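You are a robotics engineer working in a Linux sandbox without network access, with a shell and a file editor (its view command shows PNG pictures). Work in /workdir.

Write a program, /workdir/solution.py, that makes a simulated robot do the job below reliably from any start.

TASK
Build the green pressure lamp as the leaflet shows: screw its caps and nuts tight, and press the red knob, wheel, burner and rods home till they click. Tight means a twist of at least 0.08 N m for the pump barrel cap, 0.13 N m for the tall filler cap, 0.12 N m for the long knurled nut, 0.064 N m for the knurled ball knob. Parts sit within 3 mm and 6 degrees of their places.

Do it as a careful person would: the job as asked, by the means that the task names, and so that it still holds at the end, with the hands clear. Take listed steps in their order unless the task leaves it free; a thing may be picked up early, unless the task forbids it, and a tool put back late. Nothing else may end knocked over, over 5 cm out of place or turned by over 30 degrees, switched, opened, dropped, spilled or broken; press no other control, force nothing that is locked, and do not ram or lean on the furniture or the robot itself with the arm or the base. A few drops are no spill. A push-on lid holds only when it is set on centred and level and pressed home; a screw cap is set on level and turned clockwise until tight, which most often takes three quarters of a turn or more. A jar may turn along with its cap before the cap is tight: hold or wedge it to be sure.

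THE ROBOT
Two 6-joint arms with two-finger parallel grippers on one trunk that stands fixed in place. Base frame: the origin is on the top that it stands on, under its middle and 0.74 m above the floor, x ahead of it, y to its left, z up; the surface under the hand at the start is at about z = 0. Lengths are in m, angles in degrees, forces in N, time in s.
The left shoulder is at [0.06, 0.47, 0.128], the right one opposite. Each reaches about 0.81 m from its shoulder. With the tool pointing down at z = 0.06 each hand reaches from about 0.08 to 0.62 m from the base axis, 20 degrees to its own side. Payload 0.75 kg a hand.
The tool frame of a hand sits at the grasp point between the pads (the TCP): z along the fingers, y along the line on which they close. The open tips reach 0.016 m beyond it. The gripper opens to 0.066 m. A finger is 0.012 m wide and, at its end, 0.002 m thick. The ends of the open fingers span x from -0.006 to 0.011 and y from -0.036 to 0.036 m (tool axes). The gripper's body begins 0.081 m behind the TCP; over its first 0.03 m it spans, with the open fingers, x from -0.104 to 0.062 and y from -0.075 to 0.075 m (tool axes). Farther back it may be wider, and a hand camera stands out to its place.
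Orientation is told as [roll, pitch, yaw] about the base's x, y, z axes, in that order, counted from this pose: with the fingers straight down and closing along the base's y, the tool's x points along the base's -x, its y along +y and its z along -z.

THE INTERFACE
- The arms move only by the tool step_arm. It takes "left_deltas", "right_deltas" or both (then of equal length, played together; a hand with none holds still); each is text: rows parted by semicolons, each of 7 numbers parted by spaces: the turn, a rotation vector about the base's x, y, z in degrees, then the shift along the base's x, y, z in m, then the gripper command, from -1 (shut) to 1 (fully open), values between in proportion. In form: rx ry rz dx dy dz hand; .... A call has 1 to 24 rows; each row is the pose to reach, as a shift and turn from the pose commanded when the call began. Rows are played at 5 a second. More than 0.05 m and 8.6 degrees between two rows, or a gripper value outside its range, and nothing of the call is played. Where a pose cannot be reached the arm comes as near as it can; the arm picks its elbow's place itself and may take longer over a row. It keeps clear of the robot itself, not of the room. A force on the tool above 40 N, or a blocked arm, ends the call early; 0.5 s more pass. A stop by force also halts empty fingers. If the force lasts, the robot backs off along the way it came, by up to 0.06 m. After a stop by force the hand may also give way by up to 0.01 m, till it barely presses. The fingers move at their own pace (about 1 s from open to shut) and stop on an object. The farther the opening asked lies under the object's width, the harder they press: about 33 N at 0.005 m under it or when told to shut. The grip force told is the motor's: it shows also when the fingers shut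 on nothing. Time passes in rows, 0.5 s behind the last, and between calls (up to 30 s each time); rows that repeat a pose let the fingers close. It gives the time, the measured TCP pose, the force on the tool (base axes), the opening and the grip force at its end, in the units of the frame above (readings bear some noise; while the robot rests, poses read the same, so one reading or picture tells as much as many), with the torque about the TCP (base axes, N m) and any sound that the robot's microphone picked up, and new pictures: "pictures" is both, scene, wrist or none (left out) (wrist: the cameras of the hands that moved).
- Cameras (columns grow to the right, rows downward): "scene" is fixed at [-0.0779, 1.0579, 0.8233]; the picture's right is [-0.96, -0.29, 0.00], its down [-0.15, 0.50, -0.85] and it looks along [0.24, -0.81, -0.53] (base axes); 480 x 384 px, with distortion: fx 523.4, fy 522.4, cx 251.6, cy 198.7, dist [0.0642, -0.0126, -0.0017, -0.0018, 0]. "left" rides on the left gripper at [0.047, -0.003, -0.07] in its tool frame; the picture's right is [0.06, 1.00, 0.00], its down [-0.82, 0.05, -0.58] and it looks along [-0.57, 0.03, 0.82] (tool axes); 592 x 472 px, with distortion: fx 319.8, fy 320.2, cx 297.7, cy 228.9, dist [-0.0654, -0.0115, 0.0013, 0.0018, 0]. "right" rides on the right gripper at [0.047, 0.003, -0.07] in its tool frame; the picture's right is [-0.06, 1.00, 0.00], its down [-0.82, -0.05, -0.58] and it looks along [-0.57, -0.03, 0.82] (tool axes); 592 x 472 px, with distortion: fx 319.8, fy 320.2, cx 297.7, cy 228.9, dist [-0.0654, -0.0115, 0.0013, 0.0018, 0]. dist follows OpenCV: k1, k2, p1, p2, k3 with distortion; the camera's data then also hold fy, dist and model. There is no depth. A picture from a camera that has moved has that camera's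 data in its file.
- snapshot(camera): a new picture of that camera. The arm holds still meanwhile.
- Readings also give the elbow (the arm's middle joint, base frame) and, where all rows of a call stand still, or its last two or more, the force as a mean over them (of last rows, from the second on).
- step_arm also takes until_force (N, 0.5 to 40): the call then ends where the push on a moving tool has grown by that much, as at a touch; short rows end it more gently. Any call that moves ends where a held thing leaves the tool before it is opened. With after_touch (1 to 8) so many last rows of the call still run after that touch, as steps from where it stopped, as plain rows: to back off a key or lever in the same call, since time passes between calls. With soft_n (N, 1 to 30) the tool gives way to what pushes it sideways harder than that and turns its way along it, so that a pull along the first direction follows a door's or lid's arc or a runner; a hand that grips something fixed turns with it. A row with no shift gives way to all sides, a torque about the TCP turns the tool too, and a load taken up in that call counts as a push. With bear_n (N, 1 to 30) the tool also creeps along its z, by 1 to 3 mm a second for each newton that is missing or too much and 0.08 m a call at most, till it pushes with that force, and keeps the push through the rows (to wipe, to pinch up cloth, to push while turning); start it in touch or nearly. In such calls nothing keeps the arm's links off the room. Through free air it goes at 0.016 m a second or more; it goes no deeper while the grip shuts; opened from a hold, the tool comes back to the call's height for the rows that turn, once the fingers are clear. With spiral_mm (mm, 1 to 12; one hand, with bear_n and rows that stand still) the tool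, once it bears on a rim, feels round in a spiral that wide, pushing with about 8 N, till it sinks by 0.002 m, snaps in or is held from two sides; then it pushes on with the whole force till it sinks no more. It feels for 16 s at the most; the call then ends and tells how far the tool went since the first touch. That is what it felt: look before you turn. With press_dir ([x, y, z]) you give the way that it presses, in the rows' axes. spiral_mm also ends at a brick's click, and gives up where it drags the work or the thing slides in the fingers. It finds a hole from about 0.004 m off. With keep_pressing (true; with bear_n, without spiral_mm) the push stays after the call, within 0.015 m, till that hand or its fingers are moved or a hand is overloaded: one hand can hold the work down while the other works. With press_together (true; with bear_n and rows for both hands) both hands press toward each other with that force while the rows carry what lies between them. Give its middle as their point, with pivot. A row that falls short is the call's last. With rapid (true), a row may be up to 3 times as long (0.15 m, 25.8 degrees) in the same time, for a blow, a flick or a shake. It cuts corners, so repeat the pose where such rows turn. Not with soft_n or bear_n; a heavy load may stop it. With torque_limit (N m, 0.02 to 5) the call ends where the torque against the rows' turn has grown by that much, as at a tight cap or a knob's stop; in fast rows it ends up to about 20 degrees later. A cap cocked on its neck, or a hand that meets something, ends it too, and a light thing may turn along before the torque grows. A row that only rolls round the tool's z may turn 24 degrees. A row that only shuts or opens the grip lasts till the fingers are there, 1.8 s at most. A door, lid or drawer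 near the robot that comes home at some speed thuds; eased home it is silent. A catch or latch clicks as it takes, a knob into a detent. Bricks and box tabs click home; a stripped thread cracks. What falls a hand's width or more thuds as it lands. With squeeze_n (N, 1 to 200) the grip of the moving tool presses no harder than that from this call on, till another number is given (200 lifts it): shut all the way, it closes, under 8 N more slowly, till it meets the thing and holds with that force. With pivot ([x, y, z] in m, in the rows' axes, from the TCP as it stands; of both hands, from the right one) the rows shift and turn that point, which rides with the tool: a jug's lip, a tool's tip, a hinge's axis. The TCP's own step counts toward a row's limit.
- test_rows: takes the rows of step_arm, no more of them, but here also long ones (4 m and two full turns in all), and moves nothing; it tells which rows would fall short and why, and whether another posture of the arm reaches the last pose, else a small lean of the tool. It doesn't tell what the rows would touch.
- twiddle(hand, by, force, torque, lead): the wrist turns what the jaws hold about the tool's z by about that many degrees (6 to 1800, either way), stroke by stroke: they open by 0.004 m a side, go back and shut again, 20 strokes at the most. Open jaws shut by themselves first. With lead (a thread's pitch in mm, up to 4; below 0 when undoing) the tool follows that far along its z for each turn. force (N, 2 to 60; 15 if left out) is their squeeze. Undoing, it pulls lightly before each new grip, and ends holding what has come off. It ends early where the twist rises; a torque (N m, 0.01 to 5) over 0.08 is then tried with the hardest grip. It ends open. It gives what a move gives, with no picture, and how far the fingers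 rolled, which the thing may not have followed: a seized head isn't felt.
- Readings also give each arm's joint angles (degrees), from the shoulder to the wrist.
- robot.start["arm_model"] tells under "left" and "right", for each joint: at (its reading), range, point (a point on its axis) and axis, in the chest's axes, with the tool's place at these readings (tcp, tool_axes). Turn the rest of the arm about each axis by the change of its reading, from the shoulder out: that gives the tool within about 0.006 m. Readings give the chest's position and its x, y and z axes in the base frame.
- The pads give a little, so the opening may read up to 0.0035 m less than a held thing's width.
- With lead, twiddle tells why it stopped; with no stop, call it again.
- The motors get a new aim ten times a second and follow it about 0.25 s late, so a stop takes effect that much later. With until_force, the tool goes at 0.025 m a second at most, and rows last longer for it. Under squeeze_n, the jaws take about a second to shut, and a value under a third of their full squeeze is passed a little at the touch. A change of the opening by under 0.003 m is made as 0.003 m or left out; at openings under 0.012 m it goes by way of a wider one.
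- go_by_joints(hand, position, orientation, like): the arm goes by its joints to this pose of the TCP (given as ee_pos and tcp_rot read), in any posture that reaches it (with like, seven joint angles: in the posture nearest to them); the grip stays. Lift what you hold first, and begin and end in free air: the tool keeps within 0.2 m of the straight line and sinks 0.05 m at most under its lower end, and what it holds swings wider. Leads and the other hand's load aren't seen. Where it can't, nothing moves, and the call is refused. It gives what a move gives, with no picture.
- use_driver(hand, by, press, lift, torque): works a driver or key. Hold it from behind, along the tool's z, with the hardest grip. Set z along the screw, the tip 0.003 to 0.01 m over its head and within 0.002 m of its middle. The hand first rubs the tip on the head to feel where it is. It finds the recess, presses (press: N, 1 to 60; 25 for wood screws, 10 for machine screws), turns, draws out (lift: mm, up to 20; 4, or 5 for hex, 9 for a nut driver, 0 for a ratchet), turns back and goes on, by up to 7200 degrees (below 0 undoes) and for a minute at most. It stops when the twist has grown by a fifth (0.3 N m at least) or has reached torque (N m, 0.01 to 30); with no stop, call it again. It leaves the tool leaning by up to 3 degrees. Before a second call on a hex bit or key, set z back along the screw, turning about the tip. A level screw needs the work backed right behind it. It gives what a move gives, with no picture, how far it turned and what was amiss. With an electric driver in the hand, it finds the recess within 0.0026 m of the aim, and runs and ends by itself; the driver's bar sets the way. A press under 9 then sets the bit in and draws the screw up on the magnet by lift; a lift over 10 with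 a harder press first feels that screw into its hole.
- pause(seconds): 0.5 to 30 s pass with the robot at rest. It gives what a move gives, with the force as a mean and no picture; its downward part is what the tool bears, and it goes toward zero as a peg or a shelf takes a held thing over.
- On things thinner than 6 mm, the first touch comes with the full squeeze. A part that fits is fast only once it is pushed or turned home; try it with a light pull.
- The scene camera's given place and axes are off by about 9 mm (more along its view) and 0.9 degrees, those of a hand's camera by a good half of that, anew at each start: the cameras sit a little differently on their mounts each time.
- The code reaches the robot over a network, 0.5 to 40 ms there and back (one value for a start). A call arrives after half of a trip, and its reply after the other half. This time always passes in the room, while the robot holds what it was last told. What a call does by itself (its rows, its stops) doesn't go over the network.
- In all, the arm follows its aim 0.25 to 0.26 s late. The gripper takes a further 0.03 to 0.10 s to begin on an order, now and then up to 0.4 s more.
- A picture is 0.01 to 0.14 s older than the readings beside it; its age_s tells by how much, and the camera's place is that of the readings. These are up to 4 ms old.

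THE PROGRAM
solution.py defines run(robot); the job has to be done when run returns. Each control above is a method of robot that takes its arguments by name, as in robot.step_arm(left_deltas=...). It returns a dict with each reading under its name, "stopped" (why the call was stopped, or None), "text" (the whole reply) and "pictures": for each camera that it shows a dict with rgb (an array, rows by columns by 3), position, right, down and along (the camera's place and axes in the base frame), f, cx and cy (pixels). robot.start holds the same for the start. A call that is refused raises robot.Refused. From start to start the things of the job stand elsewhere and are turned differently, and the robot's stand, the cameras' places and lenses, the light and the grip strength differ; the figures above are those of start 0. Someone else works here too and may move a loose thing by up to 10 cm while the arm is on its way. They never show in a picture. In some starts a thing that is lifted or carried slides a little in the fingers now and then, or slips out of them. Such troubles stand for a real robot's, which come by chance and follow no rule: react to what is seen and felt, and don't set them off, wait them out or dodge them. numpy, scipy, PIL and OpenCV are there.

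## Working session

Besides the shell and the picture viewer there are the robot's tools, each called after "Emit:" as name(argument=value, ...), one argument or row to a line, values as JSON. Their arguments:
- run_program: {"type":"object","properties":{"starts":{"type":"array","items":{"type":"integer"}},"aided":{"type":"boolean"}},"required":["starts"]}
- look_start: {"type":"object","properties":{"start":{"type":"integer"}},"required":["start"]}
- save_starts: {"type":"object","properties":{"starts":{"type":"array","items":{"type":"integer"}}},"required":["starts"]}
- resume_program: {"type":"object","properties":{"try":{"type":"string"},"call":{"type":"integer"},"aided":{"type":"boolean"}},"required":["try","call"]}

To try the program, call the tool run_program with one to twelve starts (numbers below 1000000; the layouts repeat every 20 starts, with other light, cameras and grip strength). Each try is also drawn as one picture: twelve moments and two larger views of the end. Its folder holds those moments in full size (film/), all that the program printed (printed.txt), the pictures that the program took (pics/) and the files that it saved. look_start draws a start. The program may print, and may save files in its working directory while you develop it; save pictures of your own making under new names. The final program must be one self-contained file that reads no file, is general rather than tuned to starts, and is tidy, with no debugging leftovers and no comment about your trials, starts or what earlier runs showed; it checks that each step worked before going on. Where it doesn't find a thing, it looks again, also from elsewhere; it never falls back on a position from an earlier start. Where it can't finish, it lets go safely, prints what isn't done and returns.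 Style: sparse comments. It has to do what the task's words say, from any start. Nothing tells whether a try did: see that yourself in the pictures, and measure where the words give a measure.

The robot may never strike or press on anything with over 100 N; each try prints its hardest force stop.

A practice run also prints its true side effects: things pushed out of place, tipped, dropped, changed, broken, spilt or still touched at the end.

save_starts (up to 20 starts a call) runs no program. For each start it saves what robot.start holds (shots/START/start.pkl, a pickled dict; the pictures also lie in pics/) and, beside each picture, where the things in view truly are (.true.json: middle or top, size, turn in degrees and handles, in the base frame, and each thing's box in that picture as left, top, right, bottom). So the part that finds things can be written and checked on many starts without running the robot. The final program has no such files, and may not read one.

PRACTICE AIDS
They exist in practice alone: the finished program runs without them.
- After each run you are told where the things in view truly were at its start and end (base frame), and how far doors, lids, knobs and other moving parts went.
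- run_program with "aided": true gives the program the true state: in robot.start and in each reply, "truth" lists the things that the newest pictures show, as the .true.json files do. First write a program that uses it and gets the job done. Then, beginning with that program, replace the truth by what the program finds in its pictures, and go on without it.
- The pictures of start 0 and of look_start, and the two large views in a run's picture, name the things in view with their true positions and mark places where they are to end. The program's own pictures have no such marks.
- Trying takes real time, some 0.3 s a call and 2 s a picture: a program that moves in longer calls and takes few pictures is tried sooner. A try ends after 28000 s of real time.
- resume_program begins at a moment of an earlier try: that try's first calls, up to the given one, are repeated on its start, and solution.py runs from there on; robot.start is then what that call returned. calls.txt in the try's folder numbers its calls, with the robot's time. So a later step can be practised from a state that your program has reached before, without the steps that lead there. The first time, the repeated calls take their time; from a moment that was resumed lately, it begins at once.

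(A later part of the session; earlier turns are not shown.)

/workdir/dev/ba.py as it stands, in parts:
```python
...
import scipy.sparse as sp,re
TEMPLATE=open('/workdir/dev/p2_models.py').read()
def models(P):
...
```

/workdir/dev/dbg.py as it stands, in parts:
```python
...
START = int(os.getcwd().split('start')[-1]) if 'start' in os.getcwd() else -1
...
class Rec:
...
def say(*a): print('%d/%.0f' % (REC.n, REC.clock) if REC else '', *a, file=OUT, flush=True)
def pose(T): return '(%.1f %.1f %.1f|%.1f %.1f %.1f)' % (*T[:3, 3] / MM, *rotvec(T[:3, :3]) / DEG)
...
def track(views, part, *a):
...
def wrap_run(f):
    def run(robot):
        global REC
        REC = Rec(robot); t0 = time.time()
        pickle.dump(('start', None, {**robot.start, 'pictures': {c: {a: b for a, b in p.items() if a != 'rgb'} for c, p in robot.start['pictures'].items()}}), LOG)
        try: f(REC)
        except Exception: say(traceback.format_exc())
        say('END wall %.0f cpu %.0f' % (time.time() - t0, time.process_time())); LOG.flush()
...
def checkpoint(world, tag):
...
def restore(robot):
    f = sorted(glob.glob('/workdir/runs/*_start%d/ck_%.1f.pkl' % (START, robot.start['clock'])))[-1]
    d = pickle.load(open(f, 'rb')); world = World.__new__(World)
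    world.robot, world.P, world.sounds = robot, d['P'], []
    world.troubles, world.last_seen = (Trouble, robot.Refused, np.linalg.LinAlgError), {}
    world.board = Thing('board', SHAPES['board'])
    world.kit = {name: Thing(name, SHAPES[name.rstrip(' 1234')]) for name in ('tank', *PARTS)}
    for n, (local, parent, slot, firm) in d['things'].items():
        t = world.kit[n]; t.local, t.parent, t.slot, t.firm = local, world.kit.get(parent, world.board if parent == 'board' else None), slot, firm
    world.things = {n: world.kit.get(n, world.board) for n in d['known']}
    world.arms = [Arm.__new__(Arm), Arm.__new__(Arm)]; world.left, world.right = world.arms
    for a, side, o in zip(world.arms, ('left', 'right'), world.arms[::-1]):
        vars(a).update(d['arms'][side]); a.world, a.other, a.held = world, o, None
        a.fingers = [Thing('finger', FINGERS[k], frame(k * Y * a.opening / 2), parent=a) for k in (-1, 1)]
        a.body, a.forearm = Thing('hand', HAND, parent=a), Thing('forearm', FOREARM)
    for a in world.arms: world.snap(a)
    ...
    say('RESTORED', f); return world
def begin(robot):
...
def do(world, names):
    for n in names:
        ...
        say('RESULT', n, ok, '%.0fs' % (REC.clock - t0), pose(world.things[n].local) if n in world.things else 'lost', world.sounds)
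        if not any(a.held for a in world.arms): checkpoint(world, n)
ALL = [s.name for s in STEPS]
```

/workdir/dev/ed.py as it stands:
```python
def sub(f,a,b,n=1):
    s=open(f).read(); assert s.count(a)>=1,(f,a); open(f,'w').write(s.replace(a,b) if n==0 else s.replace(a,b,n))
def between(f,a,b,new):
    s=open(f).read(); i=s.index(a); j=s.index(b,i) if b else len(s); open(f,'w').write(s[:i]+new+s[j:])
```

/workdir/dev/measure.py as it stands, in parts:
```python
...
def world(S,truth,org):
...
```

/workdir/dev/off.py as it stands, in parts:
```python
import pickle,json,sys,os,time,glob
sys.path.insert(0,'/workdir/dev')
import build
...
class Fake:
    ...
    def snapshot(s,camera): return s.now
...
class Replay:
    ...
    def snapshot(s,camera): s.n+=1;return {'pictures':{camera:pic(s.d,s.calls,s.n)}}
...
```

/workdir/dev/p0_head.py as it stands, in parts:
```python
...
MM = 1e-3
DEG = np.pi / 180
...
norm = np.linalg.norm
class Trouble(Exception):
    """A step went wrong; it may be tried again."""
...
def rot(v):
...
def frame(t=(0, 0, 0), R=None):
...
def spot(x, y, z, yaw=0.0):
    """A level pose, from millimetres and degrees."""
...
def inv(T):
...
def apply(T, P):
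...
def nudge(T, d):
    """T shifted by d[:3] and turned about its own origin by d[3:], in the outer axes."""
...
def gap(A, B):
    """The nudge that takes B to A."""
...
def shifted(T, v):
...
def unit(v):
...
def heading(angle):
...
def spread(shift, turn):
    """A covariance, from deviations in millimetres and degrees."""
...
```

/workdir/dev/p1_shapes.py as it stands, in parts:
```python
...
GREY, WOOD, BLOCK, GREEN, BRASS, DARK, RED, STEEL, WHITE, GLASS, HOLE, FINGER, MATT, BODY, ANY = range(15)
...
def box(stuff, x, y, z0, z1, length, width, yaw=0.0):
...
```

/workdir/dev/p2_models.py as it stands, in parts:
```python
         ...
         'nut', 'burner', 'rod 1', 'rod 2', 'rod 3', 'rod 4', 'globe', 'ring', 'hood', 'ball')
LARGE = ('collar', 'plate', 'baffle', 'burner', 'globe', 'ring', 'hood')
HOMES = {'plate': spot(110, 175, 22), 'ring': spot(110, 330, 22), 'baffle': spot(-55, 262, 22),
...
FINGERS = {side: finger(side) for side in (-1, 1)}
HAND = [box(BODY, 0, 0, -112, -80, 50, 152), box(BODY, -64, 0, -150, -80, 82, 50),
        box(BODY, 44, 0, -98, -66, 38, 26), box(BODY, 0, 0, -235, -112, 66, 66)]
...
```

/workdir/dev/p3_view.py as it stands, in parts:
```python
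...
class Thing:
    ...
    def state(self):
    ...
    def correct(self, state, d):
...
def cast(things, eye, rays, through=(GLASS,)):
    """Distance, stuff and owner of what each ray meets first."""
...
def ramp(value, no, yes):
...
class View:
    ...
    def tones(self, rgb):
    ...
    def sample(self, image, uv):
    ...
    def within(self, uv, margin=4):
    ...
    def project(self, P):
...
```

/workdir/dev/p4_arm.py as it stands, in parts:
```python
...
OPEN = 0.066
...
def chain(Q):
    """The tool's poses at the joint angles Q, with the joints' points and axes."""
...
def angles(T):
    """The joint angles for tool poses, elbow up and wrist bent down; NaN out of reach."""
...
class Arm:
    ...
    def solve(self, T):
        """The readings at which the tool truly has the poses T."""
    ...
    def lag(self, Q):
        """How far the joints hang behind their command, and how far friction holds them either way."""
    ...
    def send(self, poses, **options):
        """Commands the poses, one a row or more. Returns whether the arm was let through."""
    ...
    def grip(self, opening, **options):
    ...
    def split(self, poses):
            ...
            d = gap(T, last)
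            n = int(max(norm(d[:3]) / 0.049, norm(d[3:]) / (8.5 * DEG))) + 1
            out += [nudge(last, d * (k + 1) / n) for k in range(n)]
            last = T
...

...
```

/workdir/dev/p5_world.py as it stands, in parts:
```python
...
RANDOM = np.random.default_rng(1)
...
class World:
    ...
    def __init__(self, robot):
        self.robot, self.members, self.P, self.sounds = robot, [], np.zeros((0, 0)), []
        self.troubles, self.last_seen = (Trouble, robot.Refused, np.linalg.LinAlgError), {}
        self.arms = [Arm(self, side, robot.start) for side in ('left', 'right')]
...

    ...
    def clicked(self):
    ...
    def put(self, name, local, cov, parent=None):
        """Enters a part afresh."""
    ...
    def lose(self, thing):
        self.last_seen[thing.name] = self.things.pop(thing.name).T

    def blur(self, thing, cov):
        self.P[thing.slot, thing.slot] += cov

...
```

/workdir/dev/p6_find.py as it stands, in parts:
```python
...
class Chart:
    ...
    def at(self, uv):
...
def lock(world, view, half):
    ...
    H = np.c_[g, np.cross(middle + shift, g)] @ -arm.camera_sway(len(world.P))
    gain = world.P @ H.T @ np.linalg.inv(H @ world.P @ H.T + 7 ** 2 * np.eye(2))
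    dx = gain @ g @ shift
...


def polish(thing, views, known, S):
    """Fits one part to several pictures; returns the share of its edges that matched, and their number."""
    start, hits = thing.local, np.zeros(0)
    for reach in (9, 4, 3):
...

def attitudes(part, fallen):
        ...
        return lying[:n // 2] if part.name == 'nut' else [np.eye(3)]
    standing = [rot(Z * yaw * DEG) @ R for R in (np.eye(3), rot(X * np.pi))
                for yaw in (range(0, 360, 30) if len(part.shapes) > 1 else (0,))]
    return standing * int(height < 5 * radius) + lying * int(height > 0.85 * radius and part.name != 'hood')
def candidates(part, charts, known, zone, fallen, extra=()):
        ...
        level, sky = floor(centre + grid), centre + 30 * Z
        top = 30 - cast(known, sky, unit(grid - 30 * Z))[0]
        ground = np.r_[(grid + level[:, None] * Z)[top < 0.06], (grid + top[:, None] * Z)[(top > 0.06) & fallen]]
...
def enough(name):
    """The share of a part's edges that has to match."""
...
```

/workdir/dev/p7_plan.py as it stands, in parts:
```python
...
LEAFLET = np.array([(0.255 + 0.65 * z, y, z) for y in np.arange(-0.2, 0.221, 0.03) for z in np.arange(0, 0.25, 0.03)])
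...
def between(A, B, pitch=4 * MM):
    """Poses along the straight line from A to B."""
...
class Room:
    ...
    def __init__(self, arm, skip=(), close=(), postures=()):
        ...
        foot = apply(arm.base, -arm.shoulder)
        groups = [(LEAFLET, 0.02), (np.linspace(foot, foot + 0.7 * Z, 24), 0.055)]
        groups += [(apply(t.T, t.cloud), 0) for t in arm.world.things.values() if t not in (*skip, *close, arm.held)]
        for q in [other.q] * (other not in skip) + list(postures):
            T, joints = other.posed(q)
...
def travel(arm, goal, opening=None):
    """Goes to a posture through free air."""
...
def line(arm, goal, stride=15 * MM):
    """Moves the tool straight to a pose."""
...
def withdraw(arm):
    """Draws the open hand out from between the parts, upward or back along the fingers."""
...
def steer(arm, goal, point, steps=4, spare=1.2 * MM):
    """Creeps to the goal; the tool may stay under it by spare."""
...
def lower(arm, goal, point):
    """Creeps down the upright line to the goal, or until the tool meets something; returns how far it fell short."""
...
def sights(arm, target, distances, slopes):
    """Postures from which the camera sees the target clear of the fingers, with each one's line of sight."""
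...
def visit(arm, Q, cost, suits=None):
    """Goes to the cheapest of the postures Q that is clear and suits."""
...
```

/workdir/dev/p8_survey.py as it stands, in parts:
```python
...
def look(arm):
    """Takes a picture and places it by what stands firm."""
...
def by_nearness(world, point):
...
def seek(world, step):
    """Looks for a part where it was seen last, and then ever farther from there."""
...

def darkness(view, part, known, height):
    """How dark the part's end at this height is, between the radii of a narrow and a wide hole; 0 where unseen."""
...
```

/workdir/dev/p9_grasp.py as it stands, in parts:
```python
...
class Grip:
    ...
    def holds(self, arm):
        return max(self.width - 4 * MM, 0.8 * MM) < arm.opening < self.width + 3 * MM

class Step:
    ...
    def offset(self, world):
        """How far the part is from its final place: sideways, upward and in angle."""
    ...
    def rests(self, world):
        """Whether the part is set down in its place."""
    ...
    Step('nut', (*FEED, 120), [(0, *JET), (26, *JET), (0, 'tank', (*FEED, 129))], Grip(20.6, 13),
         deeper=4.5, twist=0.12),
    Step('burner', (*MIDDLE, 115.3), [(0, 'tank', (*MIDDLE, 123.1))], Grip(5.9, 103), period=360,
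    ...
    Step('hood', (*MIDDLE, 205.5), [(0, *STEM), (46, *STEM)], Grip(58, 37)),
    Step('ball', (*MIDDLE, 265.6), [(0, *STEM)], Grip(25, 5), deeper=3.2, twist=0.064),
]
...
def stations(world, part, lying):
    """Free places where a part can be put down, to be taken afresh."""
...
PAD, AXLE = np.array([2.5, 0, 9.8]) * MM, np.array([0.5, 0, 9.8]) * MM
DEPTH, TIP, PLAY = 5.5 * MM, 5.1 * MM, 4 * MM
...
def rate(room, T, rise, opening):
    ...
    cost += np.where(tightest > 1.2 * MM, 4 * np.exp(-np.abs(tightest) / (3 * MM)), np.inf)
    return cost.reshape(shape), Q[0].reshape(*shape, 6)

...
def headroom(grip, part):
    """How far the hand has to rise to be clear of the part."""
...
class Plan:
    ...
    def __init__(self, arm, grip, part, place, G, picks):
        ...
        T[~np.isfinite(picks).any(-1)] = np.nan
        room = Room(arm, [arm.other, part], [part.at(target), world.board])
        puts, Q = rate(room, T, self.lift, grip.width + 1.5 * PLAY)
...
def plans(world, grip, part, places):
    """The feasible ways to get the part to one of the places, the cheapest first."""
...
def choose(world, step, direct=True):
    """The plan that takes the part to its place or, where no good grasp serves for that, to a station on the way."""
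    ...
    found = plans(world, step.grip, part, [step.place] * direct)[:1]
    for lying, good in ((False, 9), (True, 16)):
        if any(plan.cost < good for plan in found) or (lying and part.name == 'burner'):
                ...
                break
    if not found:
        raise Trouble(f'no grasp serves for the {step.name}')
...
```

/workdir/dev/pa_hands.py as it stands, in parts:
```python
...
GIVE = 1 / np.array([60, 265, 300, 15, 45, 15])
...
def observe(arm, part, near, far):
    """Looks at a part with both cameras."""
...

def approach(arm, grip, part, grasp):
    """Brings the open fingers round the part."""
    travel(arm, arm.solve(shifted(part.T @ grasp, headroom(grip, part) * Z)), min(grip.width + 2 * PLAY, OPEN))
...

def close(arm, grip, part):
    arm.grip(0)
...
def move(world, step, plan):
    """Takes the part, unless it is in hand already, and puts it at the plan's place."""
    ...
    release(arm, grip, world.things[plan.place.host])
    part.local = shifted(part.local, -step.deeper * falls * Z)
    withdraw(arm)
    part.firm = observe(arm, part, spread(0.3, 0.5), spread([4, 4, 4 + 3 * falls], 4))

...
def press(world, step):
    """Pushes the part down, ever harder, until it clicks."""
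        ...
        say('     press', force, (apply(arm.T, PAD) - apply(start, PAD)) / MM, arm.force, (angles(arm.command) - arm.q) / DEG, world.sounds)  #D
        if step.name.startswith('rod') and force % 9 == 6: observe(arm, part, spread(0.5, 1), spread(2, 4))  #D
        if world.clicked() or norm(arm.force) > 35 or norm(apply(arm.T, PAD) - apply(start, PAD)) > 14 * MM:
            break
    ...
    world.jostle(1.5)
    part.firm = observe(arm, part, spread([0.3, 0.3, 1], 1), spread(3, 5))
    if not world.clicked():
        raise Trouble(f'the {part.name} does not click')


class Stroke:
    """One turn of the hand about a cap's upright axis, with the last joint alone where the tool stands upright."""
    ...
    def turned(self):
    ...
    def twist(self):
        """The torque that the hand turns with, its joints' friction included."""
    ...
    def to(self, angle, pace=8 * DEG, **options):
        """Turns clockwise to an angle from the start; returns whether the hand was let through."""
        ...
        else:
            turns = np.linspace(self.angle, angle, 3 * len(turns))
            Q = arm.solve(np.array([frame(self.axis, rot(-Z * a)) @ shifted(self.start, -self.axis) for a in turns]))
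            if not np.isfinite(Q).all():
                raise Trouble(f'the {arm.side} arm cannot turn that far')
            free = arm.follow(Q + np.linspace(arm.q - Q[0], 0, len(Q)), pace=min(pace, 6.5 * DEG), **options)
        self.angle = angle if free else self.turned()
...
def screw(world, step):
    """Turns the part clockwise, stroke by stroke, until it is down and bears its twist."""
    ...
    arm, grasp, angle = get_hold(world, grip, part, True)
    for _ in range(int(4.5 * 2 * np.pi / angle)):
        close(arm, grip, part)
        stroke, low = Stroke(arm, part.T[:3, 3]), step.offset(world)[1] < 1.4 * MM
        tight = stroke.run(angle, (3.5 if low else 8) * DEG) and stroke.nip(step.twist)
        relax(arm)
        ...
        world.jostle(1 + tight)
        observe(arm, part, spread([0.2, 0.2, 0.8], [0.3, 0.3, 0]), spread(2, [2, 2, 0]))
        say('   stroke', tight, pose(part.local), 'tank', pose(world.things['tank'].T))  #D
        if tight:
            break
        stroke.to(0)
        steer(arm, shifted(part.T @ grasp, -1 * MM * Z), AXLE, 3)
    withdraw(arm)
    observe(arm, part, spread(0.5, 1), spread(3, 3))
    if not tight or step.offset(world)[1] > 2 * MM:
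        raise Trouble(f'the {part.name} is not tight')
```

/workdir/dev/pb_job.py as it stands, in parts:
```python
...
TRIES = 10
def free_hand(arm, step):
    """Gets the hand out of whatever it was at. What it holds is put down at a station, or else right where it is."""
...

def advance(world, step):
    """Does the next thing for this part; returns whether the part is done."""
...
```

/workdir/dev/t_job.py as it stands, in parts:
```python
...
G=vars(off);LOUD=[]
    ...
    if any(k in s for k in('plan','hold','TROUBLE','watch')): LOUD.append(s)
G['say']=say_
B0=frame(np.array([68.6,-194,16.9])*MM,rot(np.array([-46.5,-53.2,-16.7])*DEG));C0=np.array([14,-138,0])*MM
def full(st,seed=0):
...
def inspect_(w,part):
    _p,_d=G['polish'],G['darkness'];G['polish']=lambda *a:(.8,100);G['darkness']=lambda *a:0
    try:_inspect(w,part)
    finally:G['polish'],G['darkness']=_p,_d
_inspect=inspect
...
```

```bash
cd /workdir/dev; mkdir -p bak13 && cp p*.py dbg.py bak13/; cat > /tmp/e.py <<'E'
import sys; sys.path.insert(0,'/workdir/dev')
from ed import *
# models
sub('p2_models.py','box(BODY, 0, 0, -112, -80, 50, 152)','box(BODY, 0, 0, -112, -72, 50, 152)')
sub('p2_models.py',"LARGE = ('collar'","REVERSIBLE = ('collar', 'globe')\nLARGE = ('collar'")
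# filter
sub('p5_world.py','''    def blur(self, thing, cov):''','''    def update(self, H, miss, noise):
        gain = self.P @ H.T @ np.linalg.inv(H @ self.P @ H.T + noise)
        for member in self.members:
            member.correct(member.state(), (gain @ miss)[member.slot])
        self.P = self.P - gain @ H @ self.P

    def blur(self, thing, cov):''')
sub('p5_world.py','''        self.last_seen[thing.name] = self.things.pop(thing.name).T
''','''        thing.local, thing.parent = self.things.pop(thing.name).T, None
        self.last_seen[thing.name] = thing.T
''')
sub('p5_world.py',"self.troubles, self.last_seen = (Trouble, robot.Refused, np.linalg.LinAlgError), {}","self.troubles, self.last_seen, self.setbacks = (Trouble, robot.Refused, ValueError, np.linalg.LinAlgError), {}, 0")
between('p6_find.py','''    gain = world.P @ H.T''','''

def polish''','''    world.update(H, g @ shift, 7 ** 2 * np.eye(2))
''')
sub('p6_find.py','''for R in (np.eye(3), rot(X * np.pi))
                for yaw''','''for R in (np.eye(3), rot(X * np.pi))[:2 - (part.name in REVERSIBLE)]
                for yaw''')
sub('p6_find.py',"top = 30 - cast(known, sky, unit(grid - 30 * Z))[0]","top = np.maximum(30 - cast(known, sky, unit(grid - 30 * Z))[0], 0)")
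# room
sub('p7_plan.py',"groups = [(LEAFLET, 0.02), (np.linspace(foot, foot + 0.7 * Z, 24), 0.055)]","groups = [(LEAFLET, 0.02), (np.linspace(foot, foot + 0.7 * Z, 24), 0.055)]\n        groups += [(apply(a.base, np.linspace(-0.1 * Z, 0 * Z, 6)), 0.082) for a in (arm, other)]")
sub('p7_plan.py',"+ list(postures):","+ [q for q in postures if np.isfinite(q).all()]:")
# nut ends
between('p8_survey.py','def darkness(','',
'''def wide_hole(view, part, known, height):
    """The evidence that the nut's end at this height has the wide hole, not the narrow one; 0 where it is unseen."""
    P = apply(part.T, [r * MM * heading(a) + height * Z for r in (4.7, 8.2) for a in np.arange(12) * np.pi / 6])
    eye, uv = view.T[:3, 3], view.project(P)
    seen = view.within(uv) & (cast([part, *known, *view.hands], eye, unit(P - eye))[0] > norm(P - eye, axis=1) - 0.5 * MM)
    inner, outer = view.tones(view.sample(view.rgb, uv[None])[0])[:, 0].reshape(2, -1)
    return (unit(eye - P[0]) @ part.T[:3, 2]) ** 2 * (ramp(outer - inner, 0.1, 0.6) * seen.reshape(2, -1).all(0)).mean()


def which_way(part, views, known):
    """Fits a part to the pictures, also end over end. Gives the better pose, its match and how clearly it is better."""
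    ghosts = [part.at(part.T @ frame(part.middle, R) @ frame(-part.middle)) for R in (np.eye(3), rot(X * np.pi))]
    ghosts = ghosts[:1 if part.name in LARGE else 2]
    shares, counts = np.array([polish(ghost, views, known, spread(2, 5)) for ghost in ghosts]).T
    merits = (shares - 0.3) * counts / max(counts.mean(), 1) + 0.03 * np.array([ghost.T[2, 2] for ghost in ghosts])
    if part.name == 'nut':
        merits += [sum(wide_hole(view, ghost, known, 0) - wide_hole(view, ghost, known, 2 * part.middle[2])
                       for view in views) for ghost in ghosts]
    say('  inspect', part.name, shares, counts, merits, pose(ghosts[merits.argmax()].T))  #D
    return ghosts[merits.argmax()].T, shares.max(), np.ptp(merits) if part.name == 'nut' else 1


def inspect(world, part):
    """Looks closely at a part from two sides or more, and makes out which end is which."""
    views, axis, known = [], part.T[:3, 2], [t for t in world.things.values() if t is not part]
    middle, outline = apply(part.T, part.middle), apply(part.T, part.outline)

    def suits(i):
        eye = middle - far[i] * lines[i]
        return (cast(known, eye, unit(outline - eye))[0] > norm(outline - eye, axis=1) - 2 * MM).mean() > clear

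    for clear, arm in itertools.product((0.85, 0.85, 0.5, 0.1), by_nearness(world, middle)):
        Q, lines, far, roll = sights(arm, middle, np.array([0.13, 0.18, 0.24]) + part.sizes.max(), (28, 40, 52, 64))
        cost = 4 * np.abs(np.abs(lines @ axis) - 0.72) + 6 * far + 0.2 * np.abs(roll)
        for view in views:
            cost += 5 * np.maximum(lines @ unit(middle - view.T[:3, 3]) - 0.6, 0)
        with contextlib.suppress(Trouble):
            visit(arm, Q, cost, suits)
            views.append(look(arm))
        T, share, lead = which_way(part, views, known)
        if len(views) > 1 and (lead > 0.5 or share < enough(part.name) - 0.08):
            break
    if share < enough(part.name) - 0.08:
        world.lose(part)
        raise Trouble(f'the {part.name} is not where it was')
    host = world.things['tank'] if middle[2] > 0.07 else world.board
    if len(part.shapes) == 1 and abs(T[2, 2]) < 0.9:
        T = T @ spot(0, 0, 0, np.arctan2(T[2, 1], T[2, 0]) / DEG)
    world.put(part.name, inv(host.T) @ T, spread(0.7, 1.5), host).firm = True
''')
# grasps
sub('p9_grasp.py',"return max(self.width - 4 * MM, 0.8 * MM) <","return max(0.93 * self.width - 3.7 * MM, 0.8 * MM) <")
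sub('p9_grasp.py',"deeper=4.5, twist=0.12","deeper=5.2, twist=0.12")
sub('p9_grasp.py',"deeper=3.2, twist=0.064","deeper=6.1, twist=0.064")
sub('p9_grasp.py',"[part.at(target), world.board])","[part.at(target)] * (part is not arm.held) + [world.board])")
sub('p9_grasp.py',"    return cost.reshape(shape), Q[0]","    cost += RANDOM.random(len(cost)) * min(room.arm.world.setbacks, 3)\n    return cost.reshape(shape), Q[0]")
sub('p9_grasp.py',"((False, 9), (True, 16))","((False, 7), (True, 16))")
E
python /tmp/e.py; grep -n "def rests" -A6 p9_grasp.py
```

```text
56:    def rests(self, world):
57-        """Whether the part is set down in its place."""
58-        aside, height, angle = self.offset(world)
59-        return aside < 3 * MM and -3 * MM < height < 2.5 * MM + self.deeper * (not self.falls) and angle < 7 * DEG
60-
61-
62-PUMP, FILLER, VALVE, FEED, MIDDLE = (0, -58), (0, 58), (-58, 0), (-27, 0), (0, 0)
```

```bash
cd /workdir/dev; cat > /tmp/e.py <<'E'
import sys; sys.path.insert(0,'/workdir/dev')
from ed import *
sub('p9_grasp.py','''and angle < 7 * DEG
''','''and angle < 7 * DEG

    def settle(self, world, height):
        """Keeps what is thought of the part within the play of its place, up to a height above its final one."""
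        part, play = world.things[self.name], np.r_[np.full(3, 1.2 * MM), np.full(3, 2 * DEG)]
        seat = inv(part.parent.T) @ shifted(self.place.pose(world, part), -self.deeper * Z)
        part.local, part.firm = nudge(seat, gap(part.local, seat).clip(-play, play + np.r_[height * Z, 0 * Z])), True
''')
between('pa_hands.py','def approach(','def close(','''def approach(arm, grip, part, grasp, seated=False):
    """Brings the open fingers round the part."""
    travel(arm, arm.solve(shifted(part.T @ grasp, headroom(grip, part) * Z)), min(grip.width + 2 * PLAY, OPEN))
    view, far = look(arm), spread([6, 6, 0.5], np.array([2, 2, 8]) + 5 * np.abs(part.T[:3, 2]))
    if not seated and not track([view], part, spread([0.7, 0.7, 0.2], 0.7), far):
        arm.world.lose(part)
        raise Trouble(f'the {part.name} is not where it was')
    line(arm, shifted(part.T @ grasp, 15 * MM * Z))
    track([look(arm)], part, spread(0.2, 0.2), spread([1, 1, 0.3], 0.5) if seated else spread([2, 2, 0.3], 1))
    steer(arm, shifted(part.T @ grasp, 10 * MM * Z), PAD, 2, 3 * MM)
    goal = shifted(part.T @ grasp, -1.2 * MM * Z)
    if lower(arm, goal, PAD) > 3.5 * MM:
        raise Trouble(f'the fingers do not get round the {part.name}')
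    if arm.force[2] < 7:
        steer(arm, goal, PAD, 2)
    say('   at grasp', pose(inv(part.T @ grasp) @ arm.T))  #D


''')
sub('pa_hands.py','''    part.local = shifted(part.local, -step.deeper * falls * Z)
    withdraw(arm)
    part.firm = observe(arm, part, spread(0.3, 0.5), spread([4, 4, 4 + 3 * falls], 4))''','''    if falls:
        part.local = shifted(part.local, -step.offset(world)[1] * Z)
    withdraw(arm)
    part.firm = observe(arm, part, spread(0.3, 0.5), spread([4, 4, 2 + 5 * falls], 4))''')
sub('pa_hands.py',"    approach(arm, grip, part, grasp)\n    return arm, grasp, angle","    approach(arm, grip, part, grasp, True)\n    return arm, grasp, angle")
sub('pa_hands.py','''        if step.name.startswith('rod') and force % 9 == 6: observe(arm, part, spread(0.5, 1), spread(2, 4))  #D
''','')
sub('pa_hands.py','''    part.firm = observe(arm, part, spread([0.3, 0.3, 1], 1), spread(3, 5))
    if not world.clicked():
        raise Trouble(f'the {part.name} does not click')
''','''    if not world.clicked():
        raise Trouble(f'the {part.name} does not click')
    step.settle(world, 0)
    observe(arm, part, spread([0.3, 0.3, 1], 1), spread(1, 2))
''')
sub('pa_hands.py',"for _ in range(int(4.5 * 2 * np.pi / angle)):\n        close(arm, grip, part)","for _ in range(int(9 * 2 * np.pi / angle)):\n        close(arm, grip, part)\n        world.fixed.add(step.name)")
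sub('pa_hands.py',"spread(2, [2, 2, 0]))\n","spread([1, 1, 2], [1, 1, 0]))\n        step.settle(world, step.deeper)\n")
sub('pa_hands.py',"    observe(arm, part, spread(0.5, 1), spread(3, 3))\n","    observe(arm, part, spread(0.5, 0.5), spread([1, 1, 2], 1))\n")
sub('p5_world.py',"self.troubles, self.last_seen, self.setbacks = (Trouble, robot.Refused, ValueError, np.linalg.LinAlgError), {}, 0","self.troubles = Trouble, robot.Refused, ValueError, np.linalg.LinAlgError\n        self.last_seen, self.fixed, self.setbacks = {}, set(), 0")
between('pb_job.py','def advance(','def run(','''def set_in(world, step):
    """Takes the part a stage nearer to its place; returns whether it rests there."""
    if step.name not in world.things:
        seek(world, step)
    part = world.things[step.name]
    if not part.firm or (part.T[2, 2] < 0.9 and part.parent is None):
        inspect(world, part)
    if step.rests(world):
        return True
    move(world, step, choose(world, step))
    part.firm = part.firm and (step.rests(world) or part.parent is world.board)
    return part.firm and step.rests(world)


def advance(world, step):
    """Does the next thing for this part; returns whether the part is done."""
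    if step.ledge and world.clicked() and step.name in world.things:
        world.fixed.add(step.name)
    if step.name not in world.fixed and not set_in(world, step):
        return False
    step.settle(world, step.deeper)
    if step.twist:
        screw(world, step)
    elif step.ledge and not world.clicked():
        press(world, step)
    step.settle(world, 0)
    return True


def build_in(world, step):
    world.sounds.clear()
    world.setbacks = 0
    for _ in range(TRIES):
        try:
            if advance(world, step):
                return True
        except world.troubles as trouble:
            print(f'{step.name}: {trouble}')
            say('TROUBLE', trouble, '' if isinstance(trouble, Trouble) else traceback.format_exc())  #D
            world.setbacks += 1
            world.kit[step.name].firm = False
            for arm in sorted(world.arms, key=lambda arm: arm.held is None):
                with contextlib.suppress(*world.troubles):
                    free_hand(arm, step)
    return False


''')
sub('dbg.py',"world.troubles, world.last_seen = (Trouble, robot.Refused, np.linalg.LinAlgError), {}","world.troubles, world.last_seen, world.fixed, world.setbacks = (Trouble, robot.Refused, ValueError), {}, set(), 0")
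sub('dbg.py',"        if not any(a.held for a in world.arms): checkpoint(world, n)\n","        if not any(a.held for a in world.arms): checkpoint(world, n)\n        if not ok: return False\n    return True\n")
sub('t_job.py',"    _p,_d=G['polish'],G['darkness'];G['polish']=lambda *a:(.8,100);G['darkness']=lambda *a:0\n","    _p=G['which_way'];G['which_way']=lambda p,*a:(p.T,.8,1)\n")
sub('t_job.py',"G['polish'],G['darkness']=_p,_d","G['which_way']=_p")
sub('t_job.py',"G['say']=say_","G['say']=say_;G['traceback']=traceback")
E
python /tmp/e.py; (OMP_NUM_THREADS=1 python t_job.py 0 7 1 > /tmp/j1 2>&1 & OMP_NUM_THREADS=1 python t_job.py 4 19 12 > /tmp/j2 2>&1; wait); cat /tmp/j1 /tmp/j2 | cut -c1-250
```

```text
START 0 77s nut[r2.3 r3.9] rod 2[l1.9 r3.2]
rod 2: the right arm finds no clear way
START 7 80s nut[r1.7 r4.0] rod 1[l6.4] rod 2[r9.6 l2.8 r2.8]
START 1 73s nut[r1.3 r3.1] rod 1[l6.1]
START 4 84s baffle[l6.4] nut[r1.5 r3.7] burner[r7.0] rod 1[l2.5 r2.2] ring[l6.5]
START 19 73s nut[r6.5] rod 2[l1.9 r3.2]
START 12 81s nut[r1.4 r3.4] rod 2[l1.9 r3.2]
```

```bash
cd /workdir/dev; cat > /tmp/e.py <<'E'
import sys; sys.path.insert(0,'/workdir/dev')
from ed import *
between('p9_grasp.py','    for lying, good in','    if not found:','''    for lying, good in ((False, 7), (True, 12))[:2 - (part.name == 'burner')]:
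        if any(plan.cost < good for plan in found):
            break
        for plan in plans(world, step.grip, part, stations(world, part, lying)):
            if any(other.cost < max(good, plan.cost + 3) for other in found):
                break
            world.things[step.name] = ghost = part.at(plan.target)
            onward = plans(world, step.grip, ghost, [step.place])
            world.things[step.name] = part
            plan.cost += 1 + (onward[0].cost if onward else 50)
            found.append(plan)
''')
sub('p4_arm.py','''            n = int(max(norm(d[:3]) / 0.049, norm(d[3:]) / (8.5 * DEG))) + 1
''','''            rolls = norm(d[:3]) + norm(np.cross(d[3:], last[:3, 2])) < 1e-6
            n = int(max(norm(d[:3]) / 0.049, norm(d[3:]) / ((23 if rolls else 8.5) * DEG))) + 1
''')
sub('pa_hands.py',"        stroke.to(0)\n","        stroke.to(0, 22 * DEG)\n")
sub('pa_hands.py',"(3.5 if low else 8) * DEG","(4 if low else 14) * DEG")
sub('pa_hands.py',"            turns = np.linspace(self.angle, angle, 3 * len(turns))\n","            turns = np.linspace(self.angle, angle, 3 + int(abs(angle - self.angle) / (2.5 * DEG)))\n")
sub('pa_hands.py',"pace=min(pace, 6.5 * DEG)","pace=min(pace, 7.5 * DEG)")
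E
python /tmp/e.py; cat > exp8.py <<'E'
TRIES = 4
KEY = {'pump cap': 'pump barrel cap', 'filler cap': 'tall filler cap', 'nut': 'long knurled nut'}
def tr(arm, name):
    out = {}
    for a in (arm.other,):
        r = arm.world.robot.snapshot(camera=a.side)
        for t in r.get('truth') or []:
            if t['name'] == KEY[name] or 'tank' in t['name'] or 'fount' in t['name']: out[t['name'][-4:]] = (t['centre'], t.get('yaw'), t.get('tilt'))
    return out
def nip(self, twist):
    arm = self.arm
    say('NIP start', tr(arm, NAME))
    if START % 2:
        middle, play = arm.lag(arm.q)
        arm.send([chain(angles(arm.command) - 18 * GIVE * arm.J[2])[0]] * 2)
        say('NIP pressed', arm.force, tr(arm, NAME))
    most = 0
    for k in range(30):
        self.to(self.angle + (1 if k < 6 else 2) * DEG)
        most = max(most, self.twist())
        if k % 3 == 2: say('NIP', '%.1f %.1f twist %.2f' % (self.angle / DEG, self.turned() / DEG, self.twist()), arm.force, tr(arm, NAME))
        if self.twist() > 0.45: break
    return most > 0.14
Stroke.nip = nip
def run(robot):
    global NAME
    world = begin(robot)
    names = {0: ['plunger', 'pump cap'], 1: ['strainer', 'filler cap'], 2: ['generator', 'nut']}[START // 2 % 3]
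    NAME = names[1]
    do(world, names)
    say('FINAL', tr(world.left, NAME), tr(world.right, NAME))
run = wrap_run(run)
E
python build.py dbg.py exp8.py
```

```text
2243 lines
```

Emit:
run_program(
  starts=[0,1,2,3,4,5],
  aided=true,
)

```text
start 0: the program ran to its end; ended at 280 s after 265 calls; force stops 0; side effects: none; picture: runs/014_start0/film.png
truly, at the start (base frame, m): leather-cupped plunger middle [0.3, -0.345, 0.045], turned -90.0 degrees; fuel strainer middle [0.265, -0.359, 0.023], turned 176.0 degrees; perforated collar middle [0.229, 0.117, 0.035], turned 16.0 degrees; burner plate middle [0.42, 0.145, 0.029], turned -90.0 degrees; brass heat baffle middle [0.255, 0.232, 0.027], turned -90.0 degrees; straight generator middle [0.3, -0.285, 0.057], turned -90.0 degrees; clean glass globe middle [0.43, -0.2, 0.062], turned -90.0 degrees; frame top ring middle [0.42, 0.3, 0.027], turned -90.0 degrees; green enamel hood middle [0.471, -0.37, 0.039], turned 122.0 degrees; pump barrel cap middle [0.263, -0.3, 0.019], turned 107.0 degrees; red pump knob middle [0.356, -0.407, 0.02], turned 177.0 degrees; tall filler cap middle [0.207, -0.263, 0.023], turned -112.0 degrees; black valve handwheel middle [0.225, -0.415, 0.019], turned -90.0 degrees; long knurled nut middle [0.154, -0.115, 0.011], turned -84.0 degrees; twin-mantle burner middle [0.324, -0.168, 0.032], turned -130.0 degrees; frame rod middle [0.215, 0.31, 0.059], turned -90.0 degrees
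truly, at the end (base frame, m): leather-cupped plunger middle [0.308, -0.081, 0.073], turned -167.0 degrees; fuel strainer middle [0.265, -0.359, 0.023], turned 176.0 degrees; perforated collar middle [0.229, 0.117, 0.035], turned 16.0 degrees; burner plate middle [0.42, 0.145, 0.029], turned -90.0 degrees; brass heat baffle middle [0.255, 0.232, 0.027], turned -90.0 degrees; straight generator middle [0.3, -0.285, 0.057], turned -90.0 degrees; clean glass globe middle [0.43, -0.2, 0.062], turned -90.0 degrees; frame top ring middle [0.42, 0.3, 0.027], turned -90.0 degrees; green enamel hood middle [0.471, -0.37, 0.039], turned 122.0 degrees; pump barrel cap middle [0.308, -0.082, 0.087], turned -108.0 degrees; red pump knob middle [0.356, -0.407, 0.02], turned 177.0 degrees; tall filler cap middle [0.207, -0.263, 0.023], turned -113.0 degrees; black valve handwheel middle [0.225, -0.415, 0.019], turned -90.0 degrees; long knurled nut middle [0.154, -0.115, 0.011], turned -84.0 degrees; twin-mantle burner middle [0.324, -0.168, 0.032], turned -129.0 degrees; frame rod middle [0.215, 0.31, 0.059], turned -90.0 degrees

start 1: the program ran to its end; ended at 254 s after 254 calls; force stops 0; side effects: none; picture: runs/014_start1/film.png
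truly, at the start (base frame, m): leather-cupped plunger middle [0.35, -0.345, 0.045], turned -90.0 degrees; fuel strainer middle [0.35, -0.405, 0.025], turned -90.0 degrees; perforated collar middle [0.305, 0.125, 0.035], turned -90.0 degrees; burner plate middle [0.47, 0.145, 0.029], turned -90.0 degrees; brass heat baffle middle [0.305, 0.232, 0.027], turned -90.0 degrees; straight generator middle [0.35, -0.285, 0.057], turned -90.0 degrees; clean glass globe middle [0.473, -0.206, 0.062], turned -166.0 degrees; frame top ring middle [0.47, 0.3, 0.027], turned -90.0 degrees; green enamel hood middle [0.471, -0.414, 0.039], turned 93.0 degrees; pump barrel cap middle [0.275, -0.313, 0.019], turned -90.0 degrees; red pump knob middle [0.421, -0.319, 0.02], turned 91.0 degrees; tall filler cap middle [0.275, -0.262, 0.023], turned -90.0 degrees; black valve handwheel middle [0.275, -0.415, 0.019], turned -90.0 degrees; long knurled nut middle [0.179, -0.156, 0.01], turned 109.0 degrees; twin-mantle burner middle [0.342, -0.2, 0.094], turned -90.0 degrees; frame rod middle [0.265, 0.31, 0.059], turned -90.0 degrees
truly, at the end (base frame, m): leather-cupped plunger middle [0.368, -0.094, 0.073], turned 123.0 degrees; fuel strainer middle [0.35, -0.405, 0.025], turned -90.0 degrees; perforated collar middle [0.305, 0.125, 0.035], turned -90.0 degrees; burner plate middle [0.47, 0.145, 0.029], turned -90.0 degrees; brass heat baffle middle [0.305, 0.232, 0.027], turned -90.0 degrees; straight generator middle [0.35, -0.285, 0.057], turned -90.0 degrees; clean glass globe middle [0.473, -0.206, 0.062], turned -166.0 degrees; frame top ring middle [0.47, 0.3, 0.027], turned -90.0 degrees; green enamel hood middle [0.471, -0.414, 0.039], turned 93.0 degrees; pump barrel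 cap middle [0.368, -0.093, 0.087], turned -64.0 degrees; red pump knob middle [0.421, -0.319, 0.02], turned 91.0 degrees; tall filler cap middle [0.275, -0.262, 0.023], turned -90.0 degrees; black valve handwheel middle [0.275, -0.415, 0.019], turned -90.0 degrees; long knurled nut middle [0.179, -0.156, 0.01], turned 109.0 degrees; twin-mantle burner middle [0.342, -0.2, 0.094], turned -90.0 degrees; frame rod middle [0.265, 0.31, 0.059], turned -90.0 degrees

start 2: the program ran to its end; ended at 247 s after 226 calls; force stops 0; side effects: none; picture: runs/014_start2/film.png
truly, at the start (base frame, m): leather-cupped plunger middle [0.35, -0.345, 0.045], turned -90.0 degrees; fuel strainer middle [0.372, -0.381, 0.023], turned 123.0 degrees; perforated collar middle [0.305, 0.125, 0.035], turned -90.0 degrees; burner plate middle [0.47, 0.145, 0.029], turned -90.0 degrees; brass heat baffle middle [0.305, 0.232, 0.027], turned -90.0 degrees; straight generator middle [0.35, -0.285, 0.057], turned -90.0 degrees; clean glass globe middle [0.48, -0.2, 0.062], turned -90.0 degrees; frame top ring middle [0.47, 0.3, 0.027], turned -90.0 degrees; green enamel hood middle [0.52, -0.361, 0.039], turned -81.0 degrees; pump barrel cap middle [0.407, -0.287, 0.019], turned -80.0 degrees; red pump knob middle [0.275, -0.364, 0.02], turned -90.0 degrees; tall filler cap middle [0.289, -0.268, 0.023], turned -95.0 degrees; black valve handwheel middle [0.275, -0.415, 0.019], turned -90.0 degrees; long knurled nut middle [0.193, -0.188, 0.011], turned 12.0 degrees; twin-mantle burner middle [0.317, -0.148, 0.032], turned 88.0 degrees; frame rod middle [0.265, 0.31, 0.059], turned -90.0 degrees
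truly, at the end (base frame, m): leather-cupped plunger middle [0.35, -0.345, 0.045], turned -90.0 degrees; perforated collar middle [0.305, 0.125, 0.035], turned -90.0 degrees; burner plate middle [0.47, 0.145, 0.029], turned -90.0 degrees; brass heat baffle middle [0.305, 0.232, 0.027], turned -90.0 degrees; straight generator middle [0.35, -0.285, 0.057], turned -90.0 degrees; clean glass globe middle [0.48, -0.2, 0.062], turned -90.0 degrees; frame top ring middle [0.47, 0.3, 0.027], turned -90.0 degrees; green enamel hood middle [0.52, -0.361, 0.039], turned -81.0 degrees; pump barrel cap middle [0.407, -0.287, 0.019], turned -80.0 degrees; red pump knob middle [0.275, -0.364, 0.02], turned -90.0 degrees; tall filler cap middle [0.371, 0.023, 0.092], turned 15.0 degrees; black valve handwheel middle [0.275, -0.415, 0.019], turned -90.0 degrees; long knurled nut middle [0.193, -0.188, 0.011], turned 12.0 degrees; twin-mantle burner middle [0.317, -0.148, 0.032], turned 88.0 degrees; frame rod middle [0.265, 0.31, 0.059], turned -90.0 degrees; frame rod middle [0.298, 0.355, 0.059], turned -90.0 degrees

start 3: the program ran to its end; ended at 241 s after 233 calls; force stops 0; side effects: none; picture: runs/014_start3/film.png
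truly, at the start (base frame, m): leather-cupped plunger middle [0.3, -0.345, 0.045], turned -90.0 degrees; fuel strainer middle [0.342, -0.364, 0.023], turned 93.0 degrees; perforated collar middle [0.227, 0.125, 0.035], turned 1.0 degrees; burner plate middle [0.42, 0.145, 0.029], turned -90.0 degrees; brass heat baffle middle [0.255, 0.232, 0.027], turned -90.0 degrees; straight generator middle [0.3, -0.285, 0.057], turned -90.0 degrees; clean glass globe middle [0.461, -0.076, 0.062], turned 14.0 degrees; frame top ring middle [0.42, 0.3, 0.027], turned -90.0 degrees; green enamel hood middle [0.459, -0.369, 0.039], turned 21.0 degrees; pump barrel cap middle [0.225, -0.313, 0.019], turned -90.0 degrees; red pump knob middle [0.225, -0.364, 0.02], turned -90.0 degrees; tall filler cap middle [0.225, -0.262, 0.023], turned -90.0 degrees; black valve handwheel middle [0.247, -0.415, 0.019], turned 28.0 degrees; long knurled nut middle [0.127, -0.26, 0.011], turned 41.0 degrees; twin-mantle burner middle [0.29, -0.165, 0.032], turned 67.0 degrees; frame rod middle [0.215, 0.31, 0.059], turned -90.0 degrees
truly, at the end (base frame, m): leather-cupped plunger middle [0.3, -0.345, 0.045], turned -90.0 degrees; perforated collar middle [0.227, 0.125, 0.035], turned 1.0 degrees; burner plate middle [0.42, 0.145, 0.029], turned -90.0 degrees; brass heat baffle middle [0.255, 0.232, 0.027], turned -90.0 degrees; straight generator middle [0.3, -0.285, 0.057], turned -90.0 degrees; clean glass globe middle [0.461, -0.076, 0.062], turned 14.0 degrees; frame top ring middle [0.42, 0.3, 0.027], turned -90.0 degrees; green enamel hood middle [0.459, -0.369, 0.039], turned 21.0 degrees; pump barrel cap middle [0.225, -0.313, 0.019], turned -90.0 degrees; red pump knob middle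 [0.225, -0.364, 0.02], turned -90.0 degrees; tall filler cap middle [0.308, 0.033, 0.092], turned -160.0 degrees; black valve handwheel middle [0.247, -0.415, 0.019], turned 28.0 degrees; long knurled nut middle [0.127, -0.26, 0.011], turned 41.0 degrees; twin-mantle burner middle [0.29, -0.165, 0.032], turned 67.0 degrees; frame rod middle [0.215, 0.31, 0.059], turned -90.0 degrees; frame rod middle [0.248, 0.355, 0.059], turned -90.0 degrees

start 4: the program ran to its end; ended at 395 s after 359 calls; force stops 0; side effects: none; picture: runs/014_start4/film.png
truly, at the start (base frame, m): leather-cupped plunger middle [0.35, -0.395, 0.045], turned -90.0 degrees; fuel strainer middle [0.382, -0.301, 0.023], turned 48.0 degrees; perforated collar middle [0.25, 0.07, 0.035], turned -153.0 degrees; burner plate middle [0.47, 0.095, 0.029], turned -90.0 degrees; brass heat baffle middle [0.305, 0.182, 0.027], turned -90.0 degrees; straight generator middle [0.35, -0.335, 0.057], turned -90.0 degrees; clean glass globe middle [0.48, -0.25, 0.062], turned -90.0 degrees; frame top ring middle [0.47, 0.25, 0.027], turned -90.0 degrees; green enamel hood middle [0.5, -0.405, 0.039], turned -94.0 degrees; pump barrel cap middle [0.275, -0.363, 0.019], turned -90.0 degrees; red pump knob middle [0.275, -0.414, 0.02], turned -90.0 degrees; tall filler cap middle [0.311, -0.308, 0.023], turned -176.0 degrees; black valve handwheel middle [0.275, -0.465, 0.019], turned -90.0 degrees; long knurled nut middle [0.241, -0.114, 0.022], turned 142.0 degrees; twin-mantle burner middle [0.359, -0.214, 0.034], turned 115.0 degrees; frame rod middle [0.265, 0.26, 0.059], turned -90.0 degrees
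truly, at the end (base frame, m): leather-cupped plunger middle [0.35, -0.395, 0.045], turned -90.0 degrees; fuel strainer middle [0.382, -0.301, 0.023], turned 48.0 degrees; perforated collar middle [0.25, 0.07, 0.035], turned -153.0 degrees; burner plate middle [0.47, 0.095, 0.029], turned -90.0 degrees; brass heat baffle middle [0.305, 0.182, 0.027], turned -90.0 degrees; straight generator middle [0.336, -0.077, 0.169], turned 111.0 degrees; clean glass globe middle [0.48, -0.25, 0.062], turned -90.0 degrees; frame top ring middle [0.47, 0.25, 0.027], turned -90.0 degrees; green enamel hood middle [0.5, -0.405, 0.039], turned -94.0 degrees; pump barrel cap middle [0.275, -0.363, 0.019], turned -90.0 degrees; red pump knob middle [0.275, -0.414, 0.02], turned -90.0 degrees; tall filler cap middle [0.311, -0.308, 0.023], turned -176.0 degrees; black valve handwheel middle [0.275, -0.465, 0.019], turned -90.0 degrees; long knurled nut middle [0.336, -0.077, 0.139], turned 94.0 degrees; twin-mantle burner middle [0.359, -0.214, 0.034], turned 115.0 degrees; knurled ball knob middle [0.199, -0.208, 0.012], turned -130.0 degrees

start 5: the program ran to its end; ended at 385 s after 358 calls; force stops 0; side effects: none; picture: runs/014_start5/film.png
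truly, at the start (base frame, m): leather-cupped plunger middle [0.3, -0.345, 0.045], turned -90.0 degrees; fuel strainer middle [0.312, -0.43, 0.023], turned 78.0 degrees; perforated collar middle [0.255, 0.125, 0.035], turned -90.0 degrees; burner plate middle [0.42, 0.145, 0.029], turned -90.0 degrees; brass heat baffle middle [0.255, 0.232, 0.027], turned -90.0 degrees; straight generator middle [0.3, -0.285, 0.057], turned -90.0 degrees; clean glass globe middle [0.457, -0.1, 0.062], turned 100.0 degrees; frame top ring middle [0.42, 0.3, 0.027], turned -90.0 degrees; green enamel hood middle [0.461, -0.369, 0.039], turned 62.0 degrees; pump barrel cap middle [0.218, -0.362, 0.019], turned -145.0 degrees; red pump knob middle [0.266, -0.354, 0.02], turned -35.0 degrees; tall filler cap middle [0.225, -0.262, 0.023], turned -90.0 degrees; black valve handwheel middle [0.225, -0.415, 0.019], turned -90.0 degrees; twin-mantle burner middle [0.331, -0.164, 0.032], turned 54.0 degrees; frame rod middle [0.215, 0.31, 0.059], turned -90.0 degrees; frame rod middle [0.248, 0.355, 0.059], turned -90.0 degrees
truly, at the end (base frame, m): leather-cupped plunger middle [0.3, -0.345, 0.045], turned -90.0 degrees; fuel strainer middle [0.312, -0.43, 0.023], turned 78.0 degrees; perforated collar middle [0.255, 0.125, 0.035], turned -90.0 degrees; burner plate middle [0.42, 0.145, 0.029], turned -90.0 degrees; brass heat baffle middle [0.255, 0.232, 0.027], turned -90.0 degrees; straight generator middle [0.28, -0.029, 0.169], turned 128.0 degrees; clean glass globe middle [0.457, -0.1, 0.062], turned 100.0 degrees; frame top ring middle [0.42, 0.3, 0.027], turned -90.0 degrees; green enamel hood middle [0.461, -0.369, 0.039], turned 62.0 degrees; pump barrel cap middle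 [0.218, -0.362, 0.019], turned -145.0 degrees; red pump knob middle [0.266, -0.354, 0.02], turned -35.0 degrees; tall filler cap middle [0.225, -0.262, 0.023], turned -90.0 degrees; black valve handwheel middle [0.225, -0.415, 0.019], turned -90.0 degrees; long knurled nut middle [0.28, -0.029, 0.139], turned 98.0 degrees; twin-mantle burner middle [0.331, -0.163, 0.032], turned 54.0 degrees; frame rod middle [0.215, 0.31, 0.059], turned -90.0 degrees
```

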